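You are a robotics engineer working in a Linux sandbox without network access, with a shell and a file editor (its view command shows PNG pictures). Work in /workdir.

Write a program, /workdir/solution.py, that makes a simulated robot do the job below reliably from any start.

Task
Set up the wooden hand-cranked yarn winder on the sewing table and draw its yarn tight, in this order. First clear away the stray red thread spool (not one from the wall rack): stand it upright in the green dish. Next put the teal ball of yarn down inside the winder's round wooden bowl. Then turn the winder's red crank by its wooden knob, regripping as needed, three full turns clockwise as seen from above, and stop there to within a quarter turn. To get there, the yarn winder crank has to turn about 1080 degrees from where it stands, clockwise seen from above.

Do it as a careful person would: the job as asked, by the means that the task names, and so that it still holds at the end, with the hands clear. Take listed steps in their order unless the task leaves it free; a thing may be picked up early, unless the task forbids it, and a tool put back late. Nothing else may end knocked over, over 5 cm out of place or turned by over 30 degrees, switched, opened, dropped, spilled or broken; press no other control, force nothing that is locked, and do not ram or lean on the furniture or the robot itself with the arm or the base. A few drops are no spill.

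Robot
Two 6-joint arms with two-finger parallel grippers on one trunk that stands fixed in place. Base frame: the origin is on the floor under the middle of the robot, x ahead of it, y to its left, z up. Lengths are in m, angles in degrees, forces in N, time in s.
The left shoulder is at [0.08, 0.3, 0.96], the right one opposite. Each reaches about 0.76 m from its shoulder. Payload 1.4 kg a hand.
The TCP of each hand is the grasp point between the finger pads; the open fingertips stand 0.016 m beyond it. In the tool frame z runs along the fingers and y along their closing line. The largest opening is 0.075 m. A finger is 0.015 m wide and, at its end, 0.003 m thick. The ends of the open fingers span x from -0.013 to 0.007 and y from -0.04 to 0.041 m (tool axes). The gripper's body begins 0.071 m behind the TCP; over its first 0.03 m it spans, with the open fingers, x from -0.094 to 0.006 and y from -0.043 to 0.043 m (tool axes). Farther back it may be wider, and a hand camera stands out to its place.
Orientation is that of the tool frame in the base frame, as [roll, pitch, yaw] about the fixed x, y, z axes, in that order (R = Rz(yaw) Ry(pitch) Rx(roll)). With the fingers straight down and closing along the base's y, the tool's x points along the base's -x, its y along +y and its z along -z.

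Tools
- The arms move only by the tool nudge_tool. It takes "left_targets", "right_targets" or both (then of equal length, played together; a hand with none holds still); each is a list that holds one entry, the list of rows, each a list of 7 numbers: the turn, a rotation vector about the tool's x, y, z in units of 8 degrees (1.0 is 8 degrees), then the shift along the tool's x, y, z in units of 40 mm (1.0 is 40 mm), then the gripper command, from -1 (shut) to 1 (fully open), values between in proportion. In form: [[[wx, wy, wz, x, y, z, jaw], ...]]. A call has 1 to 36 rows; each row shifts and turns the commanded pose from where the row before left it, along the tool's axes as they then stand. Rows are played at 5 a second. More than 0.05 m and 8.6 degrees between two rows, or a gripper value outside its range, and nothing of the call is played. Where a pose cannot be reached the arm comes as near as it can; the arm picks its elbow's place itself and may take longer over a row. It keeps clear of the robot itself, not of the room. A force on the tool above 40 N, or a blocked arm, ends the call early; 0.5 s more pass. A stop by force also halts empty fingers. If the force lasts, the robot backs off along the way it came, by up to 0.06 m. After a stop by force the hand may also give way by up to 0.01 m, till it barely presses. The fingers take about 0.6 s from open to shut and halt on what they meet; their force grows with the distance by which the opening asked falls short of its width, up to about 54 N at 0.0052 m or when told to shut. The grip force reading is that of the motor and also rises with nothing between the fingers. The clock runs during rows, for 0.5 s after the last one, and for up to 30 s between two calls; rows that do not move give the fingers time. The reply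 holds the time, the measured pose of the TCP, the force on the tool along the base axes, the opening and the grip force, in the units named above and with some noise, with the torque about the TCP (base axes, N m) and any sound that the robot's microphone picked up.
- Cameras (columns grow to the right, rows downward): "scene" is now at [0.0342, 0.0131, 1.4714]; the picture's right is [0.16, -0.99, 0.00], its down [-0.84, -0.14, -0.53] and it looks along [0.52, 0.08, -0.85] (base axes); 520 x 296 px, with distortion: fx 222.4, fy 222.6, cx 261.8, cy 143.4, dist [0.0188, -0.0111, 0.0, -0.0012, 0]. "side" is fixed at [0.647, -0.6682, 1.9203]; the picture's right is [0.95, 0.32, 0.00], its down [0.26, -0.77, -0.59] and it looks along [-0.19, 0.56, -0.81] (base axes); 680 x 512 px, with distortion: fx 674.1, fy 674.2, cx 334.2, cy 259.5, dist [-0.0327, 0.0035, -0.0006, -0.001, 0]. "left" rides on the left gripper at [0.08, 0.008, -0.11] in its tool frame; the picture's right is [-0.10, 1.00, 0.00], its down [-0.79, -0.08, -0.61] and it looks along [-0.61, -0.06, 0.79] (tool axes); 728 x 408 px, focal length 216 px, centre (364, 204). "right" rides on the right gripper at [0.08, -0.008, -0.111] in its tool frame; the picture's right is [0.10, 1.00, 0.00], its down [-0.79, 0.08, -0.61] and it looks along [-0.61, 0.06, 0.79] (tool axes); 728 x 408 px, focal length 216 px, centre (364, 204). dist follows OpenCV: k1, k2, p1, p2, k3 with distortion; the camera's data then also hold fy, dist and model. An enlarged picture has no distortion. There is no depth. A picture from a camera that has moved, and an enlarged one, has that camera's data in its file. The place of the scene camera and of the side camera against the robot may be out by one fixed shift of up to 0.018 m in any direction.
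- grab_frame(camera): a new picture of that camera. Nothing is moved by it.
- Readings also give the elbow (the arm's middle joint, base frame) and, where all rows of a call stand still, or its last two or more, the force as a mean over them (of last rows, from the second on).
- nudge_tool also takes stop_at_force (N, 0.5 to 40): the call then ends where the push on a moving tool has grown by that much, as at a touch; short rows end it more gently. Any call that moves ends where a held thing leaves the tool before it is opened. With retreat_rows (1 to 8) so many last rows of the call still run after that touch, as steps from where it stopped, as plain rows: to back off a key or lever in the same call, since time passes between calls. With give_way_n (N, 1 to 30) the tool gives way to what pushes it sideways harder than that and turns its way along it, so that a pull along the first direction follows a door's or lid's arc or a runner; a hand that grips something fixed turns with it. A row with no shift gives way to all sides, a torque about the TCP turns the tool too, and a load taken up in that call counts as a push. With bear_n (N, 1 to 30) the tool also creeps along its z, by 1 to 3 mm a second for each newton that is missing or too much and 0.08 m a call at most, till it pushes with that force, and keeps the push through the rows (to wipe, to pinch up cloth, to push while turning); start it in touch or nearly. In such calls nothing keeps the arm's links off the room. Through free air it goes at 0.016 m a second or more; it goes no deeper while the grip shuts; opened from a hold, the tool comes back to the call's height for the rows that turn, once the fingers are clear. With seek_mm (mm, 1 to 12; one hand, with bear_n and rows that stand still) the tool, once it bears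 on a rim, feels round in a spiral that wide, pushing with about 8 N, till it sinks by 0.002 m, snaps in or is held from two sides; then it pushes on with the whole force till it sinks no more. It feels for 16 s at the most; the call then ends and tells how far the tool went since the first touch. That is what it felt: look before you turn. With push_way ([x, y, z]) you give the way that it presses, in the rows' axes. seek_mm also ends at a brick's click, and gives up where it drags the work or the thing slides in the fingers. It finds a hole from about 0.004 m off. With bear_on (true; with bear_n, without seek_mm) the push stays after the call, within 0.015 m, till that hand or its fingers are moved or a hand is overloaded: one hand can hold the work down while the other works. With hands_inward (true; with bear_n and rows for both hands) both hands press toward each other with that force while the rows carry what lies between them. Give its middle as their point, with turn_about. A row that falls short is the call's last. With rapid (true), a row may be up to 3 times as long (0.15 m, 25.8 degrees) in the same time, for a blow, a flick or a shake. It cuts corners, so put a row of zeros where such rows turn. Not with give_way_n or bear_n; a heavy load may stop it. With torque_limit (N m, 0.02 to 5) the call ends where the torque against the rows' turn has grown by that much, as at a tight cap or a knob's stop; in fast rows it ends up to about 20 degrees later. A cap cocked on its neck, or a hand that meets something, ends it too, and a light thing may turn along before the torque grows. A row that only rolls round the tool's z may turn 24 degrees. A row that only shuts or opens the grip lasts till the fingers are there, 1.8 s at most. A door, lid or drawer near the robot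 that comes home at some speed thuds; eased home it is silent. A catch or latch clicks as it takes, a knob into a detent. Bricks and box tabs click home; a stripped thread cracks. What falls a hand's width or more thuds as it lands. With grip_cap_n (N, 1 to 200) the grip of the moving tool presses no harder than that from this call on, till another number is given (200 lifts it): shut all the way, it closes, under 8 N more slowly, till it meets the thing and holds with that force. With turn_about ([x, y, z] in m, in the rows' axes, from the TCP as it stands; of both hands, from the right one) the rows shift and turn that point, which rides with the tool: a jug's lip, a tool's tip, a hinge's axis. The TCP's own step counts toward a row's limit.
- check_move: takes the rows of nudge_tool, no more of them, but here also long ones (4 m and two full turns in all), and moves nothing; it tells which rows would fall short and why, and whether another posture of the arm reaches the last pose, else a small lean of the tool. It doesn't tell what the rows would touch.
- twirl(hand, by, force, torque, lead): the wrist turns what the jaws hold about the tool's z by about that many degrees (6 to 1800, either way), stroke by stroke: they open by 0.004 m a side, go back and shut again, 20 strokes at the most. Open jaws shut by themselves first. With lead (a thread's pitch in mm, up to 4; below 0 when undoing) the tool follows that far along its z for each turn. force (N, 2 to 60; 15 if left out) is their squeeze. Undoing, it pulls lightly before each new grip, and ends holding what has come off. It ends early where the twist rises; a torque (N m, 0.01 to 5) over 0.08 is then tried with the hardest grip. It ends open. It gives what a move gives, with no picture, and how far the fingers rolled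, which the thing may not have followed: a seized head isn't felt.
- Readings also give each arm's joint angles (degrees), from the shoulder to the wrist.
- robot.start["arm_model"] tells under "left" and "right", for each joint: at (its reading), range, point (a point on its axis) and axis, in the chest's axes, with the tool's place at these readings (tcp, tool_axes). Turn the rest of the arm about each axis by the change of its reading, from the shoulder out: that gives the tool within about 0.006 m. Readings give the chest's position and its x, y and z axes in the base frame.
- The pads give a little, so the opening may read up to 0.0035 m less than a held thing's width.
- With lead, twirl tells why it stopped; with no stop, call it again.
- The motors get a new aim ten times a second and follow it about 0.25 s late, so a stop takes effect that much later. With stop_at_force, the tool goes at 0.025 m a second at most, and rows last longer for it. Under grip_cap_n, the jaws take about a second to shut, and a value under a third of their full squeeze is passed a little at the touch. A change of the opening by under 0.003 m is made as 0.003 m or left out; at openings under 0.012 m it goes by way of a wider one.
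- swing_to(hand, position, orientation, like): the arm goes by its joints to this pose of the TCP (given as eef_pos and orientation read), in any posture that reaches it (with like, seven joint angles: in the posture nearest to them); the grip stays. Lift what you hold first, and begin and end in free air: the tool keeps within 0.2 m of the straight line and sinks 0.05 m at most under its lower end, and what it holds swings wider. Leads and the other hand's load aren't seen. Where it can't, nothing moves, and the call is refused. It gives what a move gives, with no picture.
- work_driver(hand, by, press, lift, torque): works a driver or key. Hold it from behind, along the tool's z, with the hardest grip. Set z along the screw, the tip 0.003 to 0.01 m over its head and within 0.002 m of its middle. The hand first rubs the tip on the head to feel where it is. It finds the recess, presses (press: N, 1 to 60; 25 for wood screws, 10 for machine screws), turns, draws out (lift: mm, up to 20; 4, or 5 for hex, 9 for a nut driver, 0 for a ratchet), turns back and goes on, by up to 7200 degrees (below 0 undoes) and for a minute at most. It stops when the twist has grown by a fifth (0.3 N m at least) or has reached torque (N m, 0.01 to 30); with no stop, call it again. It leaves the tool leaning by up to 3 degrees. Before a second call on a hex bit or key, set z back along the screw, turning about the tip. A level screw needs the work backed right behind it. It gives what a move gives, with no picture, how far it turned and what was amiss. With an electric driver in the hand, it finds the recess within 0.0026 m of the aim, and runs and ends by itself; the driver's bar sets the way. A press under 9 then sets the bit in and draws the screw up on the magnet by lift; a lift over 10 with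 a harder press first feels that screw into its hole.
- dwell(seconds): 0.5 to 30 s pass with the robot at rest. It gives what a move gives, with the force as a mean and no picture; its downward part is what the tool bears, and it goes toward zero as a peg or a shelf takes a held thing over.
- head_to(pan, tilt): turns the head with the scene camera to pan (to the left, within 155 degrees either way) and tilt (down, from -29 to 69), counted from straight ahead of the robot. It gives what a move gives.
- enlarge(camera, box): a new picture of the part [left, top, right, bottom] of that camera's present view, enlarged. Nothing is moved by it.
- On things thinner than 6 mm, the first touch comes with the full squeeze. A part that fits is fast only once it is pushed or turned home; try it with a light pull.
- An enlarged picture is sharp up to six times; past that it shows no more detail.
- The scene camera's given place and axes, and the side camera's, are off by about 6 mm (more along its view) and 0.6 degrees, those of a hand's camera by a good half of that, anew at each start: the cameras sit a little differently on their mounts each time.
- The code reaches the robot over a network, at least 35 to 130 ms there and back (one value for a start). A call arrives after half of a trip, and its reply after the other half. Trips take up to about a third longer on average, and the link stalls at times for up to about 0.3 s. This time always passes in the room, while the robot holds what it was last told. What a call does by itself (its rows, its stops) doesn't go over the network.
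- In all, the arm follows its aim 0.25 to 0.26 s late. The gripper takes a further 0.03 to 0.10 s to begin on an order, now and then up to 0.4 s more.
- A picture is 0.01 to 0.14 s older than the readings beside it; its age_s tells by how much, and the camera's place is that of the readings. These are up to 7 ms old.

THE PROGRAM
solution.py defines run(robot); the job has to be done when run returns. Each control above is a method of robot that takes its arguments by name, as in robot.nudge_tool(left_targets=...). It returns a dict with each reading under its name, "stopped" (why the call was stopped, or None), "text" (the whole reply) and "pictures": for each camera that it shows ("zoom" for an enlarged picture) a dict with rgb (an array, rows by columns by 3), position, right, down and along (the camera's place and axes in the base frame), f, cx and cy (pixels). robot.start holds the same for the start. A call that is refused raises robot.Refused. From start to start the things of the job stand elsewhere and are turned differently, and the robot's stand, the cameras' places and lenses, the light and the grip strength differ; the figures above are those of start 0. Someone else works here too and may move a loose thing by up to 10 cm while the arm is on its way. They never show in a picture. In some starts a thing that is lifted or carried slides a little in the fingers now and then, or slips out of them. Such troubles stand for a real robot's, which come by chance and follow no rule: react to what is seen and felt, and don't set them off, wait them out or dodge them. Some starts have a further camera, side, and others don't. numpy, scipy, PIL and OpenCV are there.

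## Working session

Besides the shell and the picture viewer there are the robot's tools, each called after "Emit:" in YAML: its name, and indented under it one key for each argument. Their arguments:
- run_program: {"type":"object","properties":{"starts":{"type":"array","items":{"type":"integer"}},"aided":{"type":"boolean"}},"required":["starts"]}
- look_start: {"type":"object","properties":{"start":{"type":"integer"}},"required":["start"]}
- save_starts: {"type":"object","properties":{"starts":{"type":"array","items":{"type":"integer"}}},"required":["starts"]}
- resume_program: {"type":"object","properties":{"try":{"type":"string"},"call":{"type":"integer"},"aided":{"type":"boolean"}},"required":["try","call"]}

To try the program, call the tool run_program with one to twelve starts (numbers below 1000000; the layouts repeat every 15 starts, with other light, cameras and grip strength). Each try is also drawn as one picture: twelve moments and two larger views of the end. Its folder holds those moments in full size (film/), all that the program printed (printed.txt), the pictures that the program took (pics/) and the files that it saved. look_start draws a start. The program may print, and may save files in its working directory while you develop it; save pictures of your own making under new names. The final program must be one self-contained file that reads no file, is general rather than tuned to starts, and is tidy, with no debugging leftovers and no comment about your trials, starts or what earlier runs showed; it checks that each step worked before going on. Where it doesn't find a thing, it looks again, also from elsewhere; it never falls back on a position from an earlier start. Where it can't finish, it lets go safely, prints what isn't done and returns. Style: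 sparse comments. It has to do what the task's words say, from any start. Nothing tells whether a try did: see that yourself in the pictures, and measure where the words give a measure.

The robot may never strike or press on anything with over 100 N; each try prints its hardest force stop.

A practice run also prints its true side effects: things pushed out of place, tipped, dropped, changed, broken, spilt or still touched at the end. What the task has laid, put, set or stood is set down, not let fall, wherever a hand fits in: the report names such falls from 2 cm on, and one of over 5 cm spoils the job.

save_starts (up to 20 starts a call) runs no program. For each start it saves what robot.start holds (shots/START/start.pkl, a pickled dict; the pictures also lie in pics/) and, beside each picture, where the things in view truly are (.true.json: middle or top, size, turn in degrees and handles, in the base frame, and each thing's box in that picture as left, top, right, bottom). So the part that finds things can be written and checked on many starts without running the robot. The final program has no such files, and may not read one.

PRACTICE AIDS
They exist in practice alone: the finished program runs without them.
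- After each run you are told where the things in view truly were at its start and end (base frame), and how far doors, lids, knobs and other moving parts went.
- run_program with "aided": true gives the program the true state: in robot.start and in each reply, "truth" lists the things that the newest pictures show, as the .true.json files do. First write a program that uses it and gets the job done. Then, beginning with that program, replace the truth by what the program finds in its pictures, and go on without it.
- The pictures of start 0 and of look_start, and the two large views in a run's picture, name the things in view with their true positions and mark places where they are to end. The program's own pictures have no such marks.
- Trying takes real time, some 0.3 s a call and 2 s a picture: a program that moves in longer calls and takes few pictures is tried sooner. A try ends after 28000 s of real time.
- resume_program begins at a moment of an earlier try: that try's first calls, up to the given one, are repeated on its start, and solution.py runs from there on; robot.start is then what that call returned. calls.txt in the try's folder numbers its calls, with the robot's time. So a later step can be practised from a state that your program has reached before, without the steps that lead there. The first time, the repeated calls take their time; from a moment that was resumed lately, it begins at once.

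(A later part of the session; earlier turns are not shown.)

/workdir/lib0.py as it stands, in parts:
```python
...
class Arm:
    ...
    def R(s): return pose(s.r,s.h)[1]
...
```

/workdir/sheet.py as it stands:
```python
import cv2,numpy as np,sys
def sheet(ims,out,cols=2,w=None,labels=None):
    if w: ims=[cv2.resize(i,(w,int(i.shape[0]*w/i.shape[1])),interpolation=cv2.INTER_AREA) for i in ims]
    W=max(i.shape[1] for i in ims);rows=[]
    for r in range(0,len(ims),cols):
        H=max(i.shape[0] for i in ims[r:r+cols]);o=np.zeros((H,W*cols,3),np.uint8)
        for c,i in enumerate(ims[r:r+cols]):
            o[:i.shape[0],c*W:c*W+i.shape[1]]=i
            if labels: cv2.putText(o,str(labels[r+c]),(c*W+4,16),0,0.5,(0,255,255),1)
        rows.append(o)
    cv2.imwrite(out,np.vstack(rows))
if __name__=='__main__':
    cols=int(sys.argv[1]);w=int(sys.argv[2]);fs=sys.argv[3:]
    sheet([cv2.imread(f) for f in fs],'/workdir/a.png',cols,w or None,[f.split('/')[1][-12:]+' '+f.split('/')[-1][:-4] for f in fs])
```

Emit:
resume_program:
  try: "003_start0"
  call: 113
  aided: true

```text
start 0: the program ran to its end; ended at 184 s after 68 calls; force stops 0; side effects: none; picture: runs/004_start0/film.png
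truly, at the start (base frame, m): thread spool middle [0.63, -0.06, 0.839], turned 90.0 degrees; button dish middle [0.301, 0.146, 0.795], turned -160.0 degrees; leftover yarn middle [0.452, -0.058, 0.809], turned 160.0 degrees; yarn bowl top [0.63, 0.055, 0.798], turned -90.0 degrees; yarn winder crank middle [0.625, -0.155, 0.82], turned to 90.0 degrees (shut 0.0, open 360.0); label maker word key middle [0.558, 0.3, 0.822], slid to -0.0 (shut 0.0, open 0.002); label maker power key middle [0.558, 0.334, 0.822], slid to -0.0 (shut 0.0, open 0.002); label maker print key middle [0.558, 0.266, 0.822], slid to -0.0 (shut 0.0, open 0.002); label maker middle [0.61, 0.3, 0.8], turned -90.0 degrees; tape cover middle [0.653, 0.3, 0.822], turned to -0.0 degrees (shut 0.0, open 100.0); winder spindle middle [0.612, 0.475, 0.823], turned to 0.0 degrees (shut 0.0, open 360.0); bobbin winder start key middle [0.575, 0.534, 0.822], slid to -0.0 (shut 0.0, open 0.002); bobbin winder middle [0.6, 0.52, 0.806], turned -90.0 degrees; yarn winder platter middle [0.63, -0.065, 0.813], turned to 270.0 degrees (shut 0.0, open 360.0); empty bobbin middle [0.54, 0.63, 0.786], turned 90.0 degrees; thread spool middle [0.737, 0.442, 0.803], turned -64.0 degrees
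truly, at the end (base frame, m): thread spool middle [0.308, 0.143, 0.807], turned 131.0 degrees; button dish middle [0.301, 0.146, 0.795], turned -160.0 degrees; leftover yarn middle [0.633, 0.05, 0.827], turned 179.0 degrees; yarn bowl top [0.63, 0.055, 0.798], turned -90.0 degrees; yarn winder crank middle [0.635, -0.156, 0.82], turned to 644.2 degrees (shut 0.0, open 360.0); yarn winder platter middle [0.63, -0.065, 0.813], turned to 1932.5 degrees (shut 0.0, open 360.0); label maker word key middle [0.558, 0.3, 0.822], slid to -0.0 (shut 0.0, open 0.002); label maker print key middle [0.558, 0.266, 0.822], slid to -0.0 (shut 0.0, open 0.002); label maker power key middle [0.558, 0.334, 0.822], slid to -0.0 (shut 0.0, open 0.002); label maker middle [0.61, 0.3, 0.8], turned -90.0 degrees; tape cover middle [0.653, 0.3, 0.822], turned to -0.0 degrees (shut 0.0, open 100.0); quilt block middle [0.882, -0.144, 0.781], its own corners [[0.764, -0.014, 0.781], [0.751, -0.253, 0.781], [0.992, -0.268, 0.781], [1.005, -0.029, 0.781]], 100% lying open; winder spindle middle [0.612, 0.475, 0.823], turned to 0.0 degrees (shut 0.0, open 360.0); bobbin winder start key middle [0.575, 0.534, 0.822], slid to -0.0 (shut 0.0, open 0.002); bobbin winder middle [0.6, 0.52, 0.806], turned -90.0 degrees; notions drawer middle [0.442, -0.02, 0.633], slid to 0.0 (shut 0.0, open 0.368)
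truly, parts that move: yarn winder crank turns from 0 (shut) to 360 (open) degrees: 90 at the start, 88.9 to 644.2 on the way, 644.2 at the end; label maker word key slides from 0 (shut) to 2 (open) mm: -0 at the start, -0 to -0 on the way, -0 at the end; label maker power key slides from 0 (shut) to 2 (open) mm: -0 at the start, -0 to -0 on the way, -0 at the end; label maker print key slides from 0 (shut) to 2 (open) mm: -0 at the start, -0 to -0 on the way, -0 at the end; tape cover turns from 0 (shut) to 100 (open) degrees: -0 at the start, -0 to -0 on the way, -0 at the end; winder spindle turns from 0 (shut) to 360 (open) degrees: 0 at the start, 0 to 0 on the way, 0 at the end; bobbin winder start key slides from 0 (shut) to 2 (open) mm: -0 at the start, -0 to -0 on the way, -0 at the end; yarn winder platter turns from 0 (shut) to 360 (open) degrees: 270 at the start, 266.6 to 1932.5 on the way, 1932.5 at the end
rr [ 2.4 -0.7  5.3] [-0.1 -0.4 -0.4] F [-6.0, -0.8, 1.2] gap 0.049 0.1 
PIC k0 [('thread spool', [0.308, 0.143, 0.807], 0), ('button dish', [0.301, 0.146, 0.795], 0), ('leftover yarn', [0.633, 0.05, 0.827], 0), ('yarn winder crank', [0.627, -0.151, 0.82], 504.2)]
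t=167.0 right p [ 0.6072 -0.1232  0.8546] err [0.7 0.6 5.2] [ 0.2  0.1 -0. ] F [-2.8, 0.7, 0.5] gap 0.0219 26.9 
t=170.0 right p [ 0.6516 -0.12    0.8554] err [1.5 3.5 6. ] [ 2.7 -0.3  0.2] F [-10.5, -5.9, 0.5] gap 0.0219 26.6 
PIC k1 [('thread spool', [0.308, 0.143, 0.807], 0), ('button dish', [0.301, 0.146, 0.795], 0), ('leftover yarn', [0.633, 0.05, 0.827], 0), ('yarn winder crank', [0.633, -0.151, 0.82], 573.9)]
t=171.5 right p [ 0.6519 -0.1239  0.8568] err [ 1.8 -0.4  7.4] [ 1.1 -0.7 -0.1] F [-4.2, -2.2, 0.3] gap 0.049 0.1 
PIC k2 [('thread spool', [0.308, 0.143, 0.807], 0), ('button dish', [0.301, 0.146, 0.795], 0), ('leftover yarn', [0.633, 0.05, 0.827], 0), ('yarn winder crank', [0.633, -0.151, 0.82], 573.9)]
knob [ 0.651 -0.123  0.855]
t=174.7 right p [ 0.6497 -0.1219  0.853 ] err [0.5 0.7 5.4] [-0.3 -0.5 -0.5] F [-12.6, -2.3, -0.4] gap 0.049 0.0 
t=175.6 right p [ 0.6512 -0.1226  0.8557] err [0.8 1.  6.3] [-0.3 -0.6 -0.4] F [-10.1, -0.9, 0.0] gap 0.049 0.0 
PIC k0 [('thread spool', [0.308, 0.143, 0.807], 0), ('button dish', [0.301, 0.146, 0.795], 0), ('leftover yarn', [0.633, 0.05, 0.827], 0), ('yarn winder crank', [0.633, -0.151, 0.82], 574.4)]
t=178.1 right p [ 0.6516 -0.1221  0.8559] err [1.2 1.5 6.5] [-0.1 -0.4 -0.4] F [-6.6, -0.2, 0.4] gap 0.0219 28.6 
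t=181.2 right p [ 0.6678 -0.1606  0.8569] err [1.2 3.8 7.5] [ 2.1 -0.5  0.3] F [-12.0, -4.5, -0.1] gap 0.0219 28.3 
PIC k1 [('thread spool', [0.308, 0.143, 0.807], 0), ('button dish', [0.301, 0.146, 0.795], 0), ('leftover yarn', [0.633, 0.05, 0.827], 0), ('yarn winder crank', [0.635, -0.156, 0.82], 644.2)]
t=182.7 right p [ 0.6685 -0.1638  0.8577] err [1.9 0.6 8.3] [ 1.  -0.4 -0.1] F [-6.2, -3.6, -0.6] gap 0.0488 0.1 
PIC k2 [('thread spool', [0.308, 0.143, 0.807], 0), ('button dish', [0.301, 0.146, 0.795], 0), ('leftover yarn', [0.633, 0.05, 0.827], 0), ('yarn winder crank', [0.635, -0.156, 0.82], 644.2)]
knob [ 0.667 -0.164  0.855]
t=184.3 right p [ 0.6143 -0.1438  0.8985] err [ 5.3 -0.3 -2.3] [0.1 0.4 0. ] F [8.3, 3.9, -0.3] gap 0.0488 0.0 
PIC back [('thread spool', [0.308, 0.143, 0.807], 0), ('button dish', [0.301, 0.146, 0.795], 0), ('leftover yarn', [0.633, 0.05, 0.827], 0), ('yarn winder crank', [0.635, -0.156, 0.82], 644.2)]
```

```bash
cd /workdir; cat > colstat.py <<'E'
import pickle,json,numpy as np,cv2
from scipy.optimize import least_squares
def proj(c,P):
    d=np.array(P)-c['position'];z=d@c['along'];x,y=(d@c['right'])/z,(d@c['down'])/z
    r2=x*x+y*y;k=c.get('dist',np.zeros(5));s=1+k[0]*r2+k[1]*r2*r2
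    return np.array([c['cx']+c['f']*x*s,c['cy']+c['f']*y*s])
import collections
S=collections.defaultdict(list)
for i in range(20):
    s=pickle.load(open(f'shots/{i}/start.pkl','rb'))
    for cam in('scene','side','left','right'):
        c=s['pictures'][cam];im=c['rgb'].astype(float)+8
        T={}
        for t in json.load(open(f'shots/{i}/pics/000_{cam}.true.json'))['things']: T.setdefault(t['name'],t)
        for n,key in(('ball','leftover yarn'),('dish','button dish'),('disc','yarn winder crank'),('platter','yarn winder platter')):
            if key not in T or 'box' not in T[key] or (cam in('left','right') and n in('disc','platter')):continue
            l,t,r,b=T[key]['box'];w,h=r-l,b-t
            p=im[int(t+h*.25):int(b-h*.25)+1,int(l+w*.25):int(r-w*.25)+1].reshape(-1,3)
            m=np.median(p,0);S[n,cam].append([np.log(m[0]/m[1]),np.log(m[1]/m[2]),m[1]])
        if cam in('scene','side'):
            piv=np.array(T['yarn winder crank']['pivot'])
            for n,P in(('table',piv+[-.12,-.02,-.03]),('base',piv+[-.045,.13,-.012]),('mat',piv+[.24,.27,-.03])):
                u,v=proj(c,P).astype(int);m=np.median(im[v-1:v+2,u-1:u+2].reshape(-1,3),0);S[n,cam].append([np.log(m[0]/m[1]),np.log(m[1]/m[2]),m[1]])
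np.set_printoptions(precision=2,suppress=True)
for k in sorted(S):
    a=np.array(S[k]);print(k,len(a),'min',a.min(0),'med',np.median(a,0),'max',a.max(0))
E
python3 colstat.py
python3 - <<'E'
import pickle,numpy as np,cv2
from sheet import sheet
L=pickle.load(open('runs/003_start0/log.pkl','rb'))
ims=[]
for i in (9,12,14,20,40,56):
    im=L[i]['pic']['rgb'].astype(np.float32)+8
    a=np.log(im[...,0]/im[...,1]);b=np.log(im[...,1]/im[...,2])
    ims+= [cv2.applyColorMap(np.clip((a+.5)*128,0,255).astype(np.uint8),cv2.COLORMAP_TURBO),cv2.applyColorMap(np.clip((b+.5)*200,0,255).astype(np.uint8),cv2.COLORMAP_TURBO)]
sheet(ims,'a.png',4,380)
E
```

```text
('ball', 'left') 19 min [-0.6   0.01 60.  ] med [ -0.56   0.06 117.  ] max [ -0.39   0.14 170.  ]
('ball', 'right') 20 min [-0.62 -0.01 53.  ] med [ -0.54   0.04 114.5 ] max [ -0.26   0.14 177.  ]
('ball', 'scene') 20 min [ -0.65  -0.03 110.  ] med [ -0.58   0.05 138.25] max [ -0.52   0.08 163.  ]
('ball', 'side') 20 min [-0.63  0.   91.  ] med [ -0.56   0.05 121.5 ] max [ -0.51   0.1  167.  ]
('base', 'scene') 20 min [ 0.36  0.23 56.  ] med [ 0.44  0.3  72.5 ] max [ 0.49  0.34 90.  ]
('base', 'side') 20 min [ 0.04  0.04 66.  ] med [ 0.35  0.21 95.5 ] max [  0.5    0.41 236.  ]
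('disc', 'scene') 20 min [ 0.78  0.12 62.  ] med [ 0.86  0.19 76.  ] max [ 0.93  0.24 91.5 ]
('disc', 'side') 20 min [ 0.5   0.05 64.  ] med [ 0.77  0.15 90.5 ] max [  0.93   0.23 124.  ]
('dish', 'left') 20 min [-0.22  0.1  89.  ] med [ -0.13   0.14 147.5 ] max [ -0.09   0.18 196.  ]
('dish', 'right') 8 min [-0.14  0.1  76.  ] med [ 0.06  0.31 94.  ] max [  0.13   0.39 187.  ]
('dish', 'scene') 20 min [-0.23  0.08 94.  ] med [ -0.14   0.14 145.  ] max [ -0.08   0.19 178.  ]
('dish', 'side') 20 min [-0.2   0.07 86.5 ] med [ -0.13   0.12 145.5 ] max [ -0.08   0.16 183.  ]
('mat', 'scene') 20 min [-0.5   0.19 84.  ] med [ -0.36   0.28 110.5 ] max [ -0.27   0.33 137.  ]
('mat', 'side') 20 min [nan nan nan] med [nan nan nan] max [nan nan nan]
('platter', 'scene') 20 min [  0.02   0.03 141.  ] med [  0.11   0.09 180.5 ] max [  0.17   0.13 212.  ]
('platter', 'side') 20 min [ 0.05  0.05 98.  ] med [  0.09   0.1  134.  ] max [  0.16   0.14 172.  ]
('table', 'scene') 20 min [  0.11   0.25 147.  ] med [  0.17   0.31 178.  ] max [  0.23   0.35 212.  ]
('table', 'side') 20 min [ 0.    0.01 93.  ] med [  0.12   0.2  196.  ] max [  0.2    0.33 263.  ]
numpy/_core/fromnumeric.py:3860: RuntimeWarning: Mean of empty slice.
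  return _methods._mean(a, axis=axis, dtype=dtype,
numpy/_core/_methods.py:136: RuntimeWarning: invalid value encountered in divide
  ret = um.true_divide(
```

View /workdir/a.png

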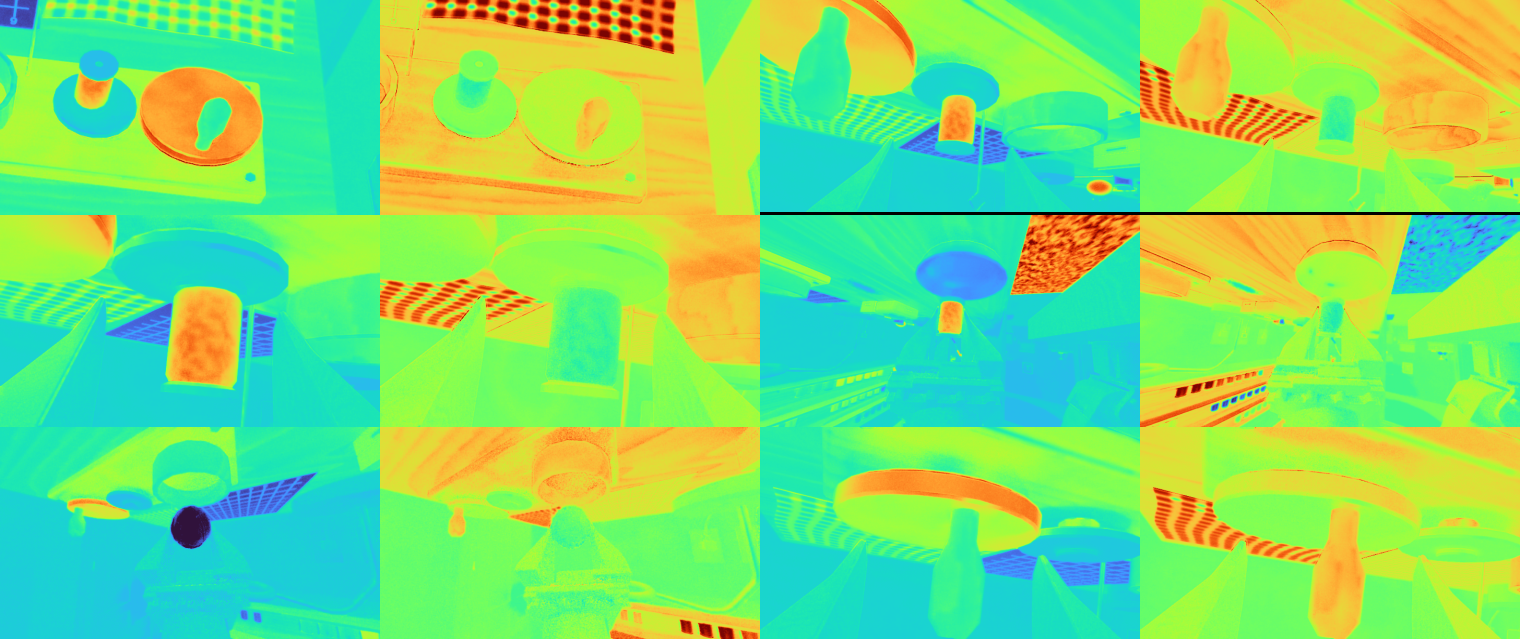

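```bash
cd /workdir; mkdir -p src; cat > src/vis.py <<'E'
import cv2
import numpy as np
from scipy.ndimage import map_coordinates
from scipy.optimize import least_squares
from scipy.spatial.transform import Rotation

UP = np.array([0.0, 0.0, 1.0])
norm = np.linalg.norm


def unit(v):
    return v / norm(v, axis=-1, keepdims=True)


def rot(vector):
    return Rotation.from_rotvec(vector).as_matrix()


class View:
    """An undistorted picture with its camera."""

    def __init__(self, picture, shift=0.0):
        self.rgb = picture["rgb"]
        self.eye = np.array(picture["position"]) + shift
        self.axes = np.array([picture[k] for k in ("right", "down", "along")])
        self.f = picture["f"]
        self.centre = np.array([picture["cx"], picture["cy"]]) - 0.5
        self.size = np.array(self.rgb.shape[1::-1])
        self.log = np.log(cv2.GaussianBlur(self.rgb.astype(np.float32), (0, 0), 0.8) + 8)

    def project(self, points):
        q = (points - self.eye) @ self.axes.T
        return self.centre + self.f * q[..., :2] / np.maximum(q[..., 2:], 1e-3)

    def ray(self, pixel):
        return np.append((pixel - self.centre) / self.f, 1.0) @ self.axes

    def at_height(self, pixel, z):
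        ray = self.ray(pixel)
        return self.eye + ray * (z - self.eye[2]) / ray[2]

    def pixel_size(self, point):
        return (point - self.eye) @ self.axes[2] / self.f

    def shade(self, weights):
        return self.log @ np.array(weights, np.float32)


def sample(image, pixels):
    return map_coordinates(image, [pixels[..., 1], pixels[..., 0]], order=1, cval=np.nan)


def lathe(*profile):
    a = np.linspace(0, 2 * np.pi, 48, endpoint=False)
    return np.vstack([np.c_[r * np.cos(a), r * np.sin(a), np.full_like(a, z)] for r, z in profile])


class Hull:
    """The convex outline of some points in a picture."""

    def __init__(self, view, points):
        pixels = view.project(points)
        order = cv2.convexHull(pixels.astype(np.float32), returnPoints=False).ravel()
        self.points, self.pixels = points[order], pixels[order]
        edges = np.roll(self.pixels, -1, 0) - self.pixels
        self.lengths = norm(edges, axis=1) + 1e-9
        self.normals = edges[:, ::-1] * [1, -1] / self.lengths[:, None]

    def covers(self, pixels):
        return (pixels @ self.normals.T - (self.pixels * self.normals).sum(1)).max(1) < 0

    def samples(self, count=70):
        ends = np.cumsum(self.lengths)
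        s = (np.arange(count) + 0.5) * ends[-1] / count
        i = np.searchsorted(ends, s)
        t = ((ends[i] - s) / self.lengths[i])[:, None]
        return t * self.points[i] + (1 - t) * np.roll(self.points, -1, 0)[i], self.normals[i]


def outline(view, parts, holes=()):
    """Points and outward normals on the border of the parts less the holes."""
    parts, holes = [Hull(view, p) for p in parts], [Hull(view, p) for p in holes]
    points, normals = [], []
    for hull in parts + holes:
        p, n = hull.samples()
        pixels = view.project(p)
        keep = np.ones(len(p), bool)
        if hull in holes:
            keep, n = np.any([h.covers(pixels) for h in parts], 0), -n
        for other in holes if hull in holes else parts + holes:
            if other is not hull:
                keep &= ~other.covers(pixels)
        points.append(p[keep])
        normals.append(n[keep])
    return np.vstack(points), np.vstack(normals)


def edge_offsets(shade, pixels, normals, reach):
    """How far along each normal the shade falls most steeply, and by how much."""
    steps = np.arange(-reach - 3, reach + 3.1, 0.5)
    line = sample(shade, pixels[:, None] + steps[:, None] * normals[:, None])
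    slope = np.nan_to_num(line[:, 4:-8] - line[:, 8:-4])
    fall = np.nan_to_num(line[:, :-12] - line[:, 12:])
    steps = steps[6:-6]
    best = np.argmax(slope * (1 - 0.4 * (steps / reach) ** 2), 1)
    return steps[best], fall[np.arange(len(best)), best]
E
cat > dims.py <<'E'
import pickle,sys; sys.path.insert(0,'src')
from vis import *
from sheet import sheet
np.set_printoptions(precision=4,suppress=True)
L=pickle.load(open('runs/003_start0/log.pkl','rb'))
def lens(view,a,b):
    A,B=Hull(view,a),Hull(view,b)
    return np.vstack([a[B.covers(view.project(a))],b[A.covers(view.project(b))]])
def spool(v,c,R,d):
    s=np.sign((v.eye-c)@R[:,2])
    return [lathe((d[0],-d[1]),(d[0],d[1]))@R.T+c],[lathe((0.0155,s*d[1]),(0.0155,s*.023))@R.T+c]
def ball(v,c,R,d): return [lathe(*[(d[0]*np.cos(a),d[1]*np.sin(a)) for a in np.linspace(-1.5,1.5,15)])@R.T+c],[]
def dish(v,c,R,d): return [lathe((d[0],0),(d[1],-d[2]))@R.T+c],[]
def disc(v,c,R,d): return [lathe((d[0],0),(d[0],-d[1]))@R.T+c],[]
def bowl(v,c,R,d):
    l=lens(v,lathe((d[1],0))@R.T+c,lathe((d[1],d[2]))@R.T+c)
    return [lathe((d[0],0),(d[0],d[2]))@R.T+c],[l] if len(l)>4 else []
def knob(v,c,R,d): return [lathe((d[0],-d[1]),(d[0],-.01))@R.T+c,lathe((d[0],-d[2]),(d[3],-d[4]),(d[5],d[6]),(.0065,.016))@R.T+c],[]
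ims=[]
def calib(shape,w,d0,items,tilt=True):
    d=np.array(d0,float);vs=[View(L[i]['pic']) for i,_ in items];cs=[np.array(c,float) for _,c in items];Rs=[np.eye(3) for _ in items]
    fixed=[L[i]['cam'] in('side','scene') for i,_ in items];c0=[c.copy() for c in cs]
    for k,v in enumerate(vs):
        P,N=outline(v,*shape(v,cs[k],Rs[k],d));sh=v.shade(w);g=np.arange(-.024,.0241,.0008)
        G=np.array([a*v.axes[0]+b*v.axes[1] for a in g for b in g]);uv=v.project(P+G[:,None]);kk=max(2,.0012/v.pixel_size(cs[k]))
        sc=np.clip(np.nan_to_num(sample(sh,uv-kk*N)-sample(sh,uv+kk*N)),0,.3).mean(1);cs[k]+=G[sc.argmax()]
    for reach in(12,8,5,3,3,3):
        obs=[]
        for k,v in enumerate(vs):
            P,N=outline(v,*shape(v,cs[k],Rs[k],d));uv=v.project(P);o,f=edge_offsets(v.shade(w),uv,N,reach);m=f>.12;obs.append((uv+o[:,None]*N)[m])
        def res(x):
            dd=d+x[:len(d)]*1e-3;r=[(dd-d0)*200]
            for k,v in enumerate(vs):
                y=x[len(d)+5*k:len(d)+5*k+5];c=cs[k]+y[:3]*1e-3;R=rot([y[3]*.01,y[4]*.01,0])@Rs[k]
                A,B=shape(v,c,R,dd)
                D=lambda p:(lambda h:(obs[k]@h.normals.T-(h.pixels*h.normals).sum(1)).max(1))(Hull(v,p))
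                e=np.min([D(p) for p in A],0)
                for p in B:e=np.maximum(e,-D(p))
                r+=[e,R[:2,2]*(3000 if fixed[k] or not tilt else 15),[(c-c0[k])@v.axes[2]*(2000 if fixed[k] else 20)]]
            return np.concatenate(r)
        x=least_squares(res,np.zeros(len(d)+5*len(vs)),loss='soft_l1',diff_step=None,x_scale=1,max_nfev=15).x
        for k in range(len(vs)):
            y=x[len(d)+5*k:len(d)+5*k+5];cs[k]=cs[k]+y[:3]*1e-3;Rs[k]=rot([y[3]*.01,y[4]*.01,0])@Rs[k]
        d=d+x[:len(d)]*1e-3
    print(shape.__name__,d)
    for k,v in enumerate(vs):
        print('   ',L[items[k][0]]['tag'],np.round((cs[k]-c0[k])*1000,1),np.round(np.degrees(Rs[k][:2,2]),1))
        if k in(0,len(vs)-1):
            im=v.rgb[:,:,::-1].copy();uv=v.project(outline(v,*shape(v,cs[k],Rs[k],d))[0])
            for p in uv:cv2.circle(im,(int(p[0]*16),int(p[1]*16)),12,(255,255,0),-1,16,4)
            lo=np.maximum(uv.min(0).astype(int)-15,0);hi=uv.max(0).astype(int)+15;im=im[lo[1]:hi[1],lo[0]:hi[0]];s=240/max(im.shape[:2]);ims.append(cv2.resize(im,None,fx=s,fy=s))
calib(spool,(1,-2,1),[.014,.0195],[(i,[.63,-.06,.839]) for i in(0,1,10,11,12,14)])
calib(ball,(-1,1,0),[.033,.0285],[(i,[.452,-.058,.8085]) for i in(4,5,33,34,35)],False)
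calib(dish,(-1,1,0),[.056,.054,.005],[(i,[.301,.146,.809]) for i in(2,3,19,21,31,20)])
calib(disc,(1,-2,1),[.053,.009],[(i,[.63,-.155,.823]) for i in(8,9,10,52,53,54,56)])
calib(bowl,(-1,2,0),[.054,.047,.033],[(i,[.63,.055,.798]) for i in(6,7,12,39,40)])
calib(knob,(0,1,-1),[.0055,.032,.02,.0105,.008,.0115,.008],[(i,[.592,-.155,.855]) for i in(9,12,13,52,53,54,56)])
sheet(ims,'a.png',6)
E
python3 dims.py
```

```text
spool [0.0143 0.0181]
    side_sp [-0.3 -6.5 -4.3] [ 0. -0.]
    scene_sp [ 5.6 -8.4  2.6] [-0.  0.]
    sp12 [17.8 14.7  1.4] [ 0.2 -1.8]
    sp6 [ 7.8 11.   5.8] [ 0.7 -1.4]
    sp6z [1.9 7.9 8.4] [-0.3 -1.9]
    sp0z [-1.2  5.4  7.6] [-2.2 -3.1]
ball [0.0339 0.0284]
    side_ball [-1.9 -6.4 -4.1] [-0.  0.]
    scene_ball [ 2.3 -9.8  0.7] [0. 0.]
    b12 [ 15.3 -11.5  -6.9] [-0.  0.]
    b6 [14.9 -9.3 -4.5] [-0. -0.]
    b0 [14.9 -7.7 -2.8] [-0. -0.]
dish [ 0.0581  0.0571 -0.0006]
    side_dish [-1.7 -5.3 -3.6] [0. 0.]
    scene_dish [-4.8 -8.8  5.3] [-0. -0.]
    d11 [-16.7   6.1  14.8] [-6.2 -2.7]
    d15 [-3.3 12.7  8.9] [ 0.4 -3.3]
    back [-1.7 14.4  9.3] [ 0.3 -3.5]
    d5 [-5.3 15.1  7.5] [ 0.6 -3.7]
disc [0.0523 0.0088]
    side_crank [-0.7 -8.7 -6.2] [0. 0.]
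    scene_crank [ 2.1 -8.9  1.2] [-0.  0.]
    sp12 [ 0.3  8.3 -0.9] [-1.3 -2.1]
    k10 [6.1 7.1 2.9] [-2.  -2.2]
    k5 [5.5 5.2 2.5] [-2.5 -2.4]
    k5z [4.6 4.4 3.2] [-1.9 -2.4]
    k0z [3.  4.4 3.3] [-2.1 -2.5]
bowl [0.0512 0.0458 0.0292]
    side_bowl [ 0.2 -6.1 -4.7] [0. 0.]
    scene_bowl [ 2.7 -6.2  2.8] [-0. -0.]
    sp6z [ 7.9 10.9 12.7] [-1.5 -2.6]
    w9 [13.2  4.2 -1.1] [ 0.4 -2.3]
    w45 [13.5  2.7 -1.8] [ 0.1 -2. ]
knob [0.0067 0.041  0.0279 0.0119 0.0139 0.0118 0.0086]
    scene_crank [  6.8 -10.6   3.1] [-0. -0.]
    sp6z [3.  7.6 4. ] [-2.4 -2.3]
    sp0 [3.5 3.9 3.6] [-0.4 -2.9]
    k10 [-6.7  2.6 17.2] [-0.5 -2.7]
    k5 [20.1  9.9  5.3] [ 0.3 -2.3]
    k5z [23.1 10.6  5.2] [ 5.8 -0.5]
    k0z [14.5  8.7  8.6] [-0.4 -2.1]
```

View /workdir/a.png

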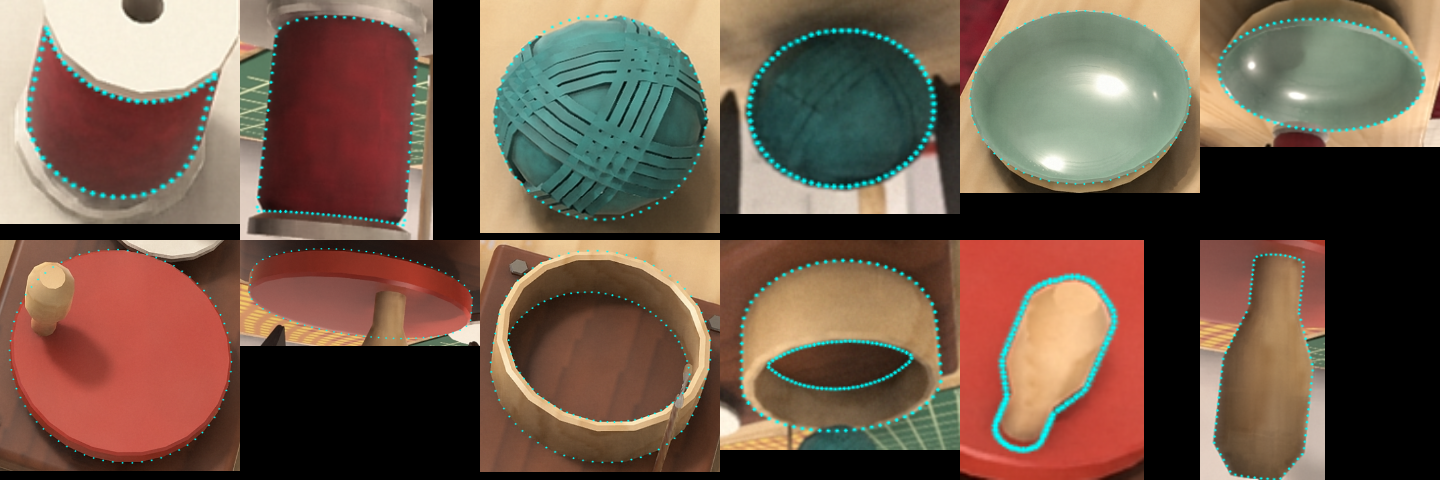

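```bash
cd /workdir; cat > tips.py <<'E'
import pickle,sys; sys.path.insert(0,'src')
from vis import *
np.set_printoptions(precision=1,suppress=True)
out=[]
for i in range(20):
    s=pickle.load(open(f'shots/{i}/start.pkl','rb'));v=View(s['pictures']['left'])
    g=v.rgb[:,:,1].astype(float);th=0.5*(np.median(g[120:160,300:430])+np.median(g[235:250,275:295]))
    m=g<th;r=[]
    for u0,u1 in((295,335),(400,440)):
        n,lab=cv2.connectedComponents(m[150:240,u0:u1].astype(np.uint8));k=np.bincount(lab[-15:].ravel(),minlength=2)[1:].argmax()+1
        ys,xs=np.nonzero(lab==k);t=ys.min();r+=[xs[ys<=t+2].mean()+u0,t+150]
    out.append(r)
    R=Rotation.from_euler('xyz',s['left_orientation'],degrees=True).as_matrix();p=np.array(s['left_eef_pos'])
    if i<2: print(v.project(p),v.project(p+R@[0,-.039,.016]),v.project(p+R@[0,.039,.016]),R.T@(v.eye-p)*1000)
o=np.array(out);print(np.c_[(o[:,0]+o[:,2])/2,(o[:,1]+o[:,3])/2,o[:,2]-o[:,0]].T);print(np.median(o,0))
E
python3 tips.py
python3 - <<'E'
import pickle,numpy as np
np.set_printoptions(linewidth=200)
L=pickle.load(open('/workdir/runs/003_start0/log.pkl','rb'))
im=L[33]['pic']['rgb'];print(im[120:130,328:342].mean(0).T.round())
im=L[14]['pic']['rgb'];print(im[230:233,320:336].mean(0).T.round())
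im=L[5]['pic']['rgb'];print(im[145:150,215:231].mean(0).T.round())
E
```

```text
[361.5 195.9] [306.1 187. ] [419.1 177.5] [  78.7    9.  -110.4]
[361.7 196.1] [307.  187.2] [418.5 177.9] [  79.9    9.  -111.9]
[[365.1 362.3 363.1 363.2 361.9 364.6 366.2 361.2 362.6 364.9 358.7 367.3
  360.8 360.  358.7 367.8 359.1 366.3 361.7 365. ]
 [179.  176.5 176.  183.5 177.  175.  177.  172.  181.  177.5 175.  176.5
  179.  176.5 177.  172.  180.  171.  179.  180. ]
 [109.9 111.3 120.2 118.4 118.4 114.1 111.8 114.8 112.9 110.3 115.4 113.3
  119.3 124.7 115.2 117.6 121.2 115.3 110.1 115. ]]
[306.4 182.  420.8 172. ]
[[193. 190. 190. 191. 190. 178. 139.  81.  41.  34.  34.  38.  41.  38.]
 [159. 157. 156. 156. 157. 149. 117.  73.  49.  54.  62.  69.  73.  73.]
 [116. 114. 114. 114. 116. 112.  88.  53.  38.  47.  56.  64.  70.  71.]]
[[ 94.  95.  99. 100.  71.  60.  64.  64.  63.  61.  59.  60.  61.  60.  60.  61.]
 [122. 122. 123. 113.  66.  38.  34.  32.  31.  28.  26.  26.  25.  24.  24.  23.]
 [ 96.  97.  99.  92.  52.  31.  31.  29.  28.  25.  23.  23.  23.  22.  21.  22.]]
[[221. 219. 218. 216. 213. 212. 203. 145.  92.  94.  82.  65.  63.  62.  70.  87.]
 [178. 176. 175. 173. 171. 174. 176. 139. 109. 125. 123. 114. 115. 115. 122. 138.]
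 [131. 130. 130. 128. 126. 131. 140. 114.  94. 115. 116. 108. 110. 110. 116. 131.]]
```

```bash
cd /workdir; cat > fing.py <<'E'
import pickle,sys; sys.path.insert(0,'src')
from vis import *
np.set_printoptions(precision=1,suppress=True,linewidth=200)
def run(v,read,h):
    R=Rotation.from_euler('xyz',read[h+'_orientation'],degrees=True).as_matrix();p=np.array(read[h+'_eef_pos'])
    g=v.rgb.astype(float).max(2);e=R.T@(v.eye-p);out=[]
    for s in(-1,1):
        # inner edge on plane y=s*0.0375, outer edge on plane x=0.007
        row=[]
        for z in(0.010,0,-0.01,-0.02,-0.03):
            xs=np.linspace(-0.08,0.004,400);l=sample(g,v.project(p+np.c_[xs,np.full(400,s*.0375),np.full(400,z)]@R.T))
            ys=np.linspace(.0385,0.07,400);l2=sample(g,v.project(p+np.c_[np.full(400,.007),s*ys,np.full(400,z)]@R.T))
            k=np.nonzero(l2>125)[0];k1=np.nonzero(l>125)[0]
            row.append([xs[k1.max()]*1e3 if len(k1) else np.nan,ys[k.min()]*1e3 if len(k) else np.nan])
        out.append(row)
    return np.array(out)
A=[]
for i in range(20):
    s=pickle.load(open(f'shots/{i}/start.pkl','rb'));A.append(run(View(s['pictures']['left']),s,'left'))
print(np.nanmedian(A,0).transpose(0,2,1))
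L=pickle.load(open('runs/003_start0/log.pkl','rb'))
for i in(52,34):print(run(View(L[i]['pic']),L[i]['read'],L[i]['h']).transpose(0,2,1))
# mean picture of the left fingers
m=np.median([pickle.load(open(f'shots/{i}/start.pkl','rb'))['pictures']['left']['rgb'] for i in range(20)],0).astype(np.uint8)
s=pickle.load(open('shots/0/start.pkl','rb'));v=View(s['pictures']['left']);R=Rotation.from_euler('xyz',s['left_orientation'],degrees=True).as_matrix();p=np.array(s['left_eef_pos'])
im=cv2.resize(m[150:290,240:490,::-1],None,fx=4,fy=4,interpolation=cv2.INTER_CUBIC)
for sg in(-1,1):
  for P in [(.006,.0375,.016),(-.013,.0375,.016),(-.03,.0375,-.01),(-.045,.0375,-.03),(.007,.0405,.016),(.007,.043,0),(.007,.050,-.02),(.007,.055,-.03)]:
    u=(v.project(p+R@(np.array(P)*[1,sg,1]))+.5-[240,150])*4;cv2.circle(im,(int(u[0]),int(u[1])),3,(0,255,0),-1)
cv2.imwrite('a.png',im)
E
python3 fing.py 2>/dev/null
```

```text
[[[-11.4 -22.6 -26.1 -37.5 -44.2]
  [ 38.5  41.7  43.8  46.3  50.5]]

 [[ -8.7 -19.1 -25.1 -27.4 -31.4]
  [ 38.5  41.1  42.9  46.   50.3]]]
[[[-19.2 -26.5 -31.8 -38.1 -44. ]
  [ 38.5  40.2  41.9  45.4  49.6]]

 [[ -3.8 -12.8 -19.8 -25.9 -35.2]
  [ 41.4  43.2  44.9  48.5  52.7]]]
[[[  4.  -32.2 -39.2 -45.3 -51.6]
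  [ 38.5  38.5  38.5  40.9  45. ]]

 [[ -8.4 -17.3 -24.  -29.3 -35.4]
  [ 39.5  41.3  41.4  44.7  48.4]]]
```

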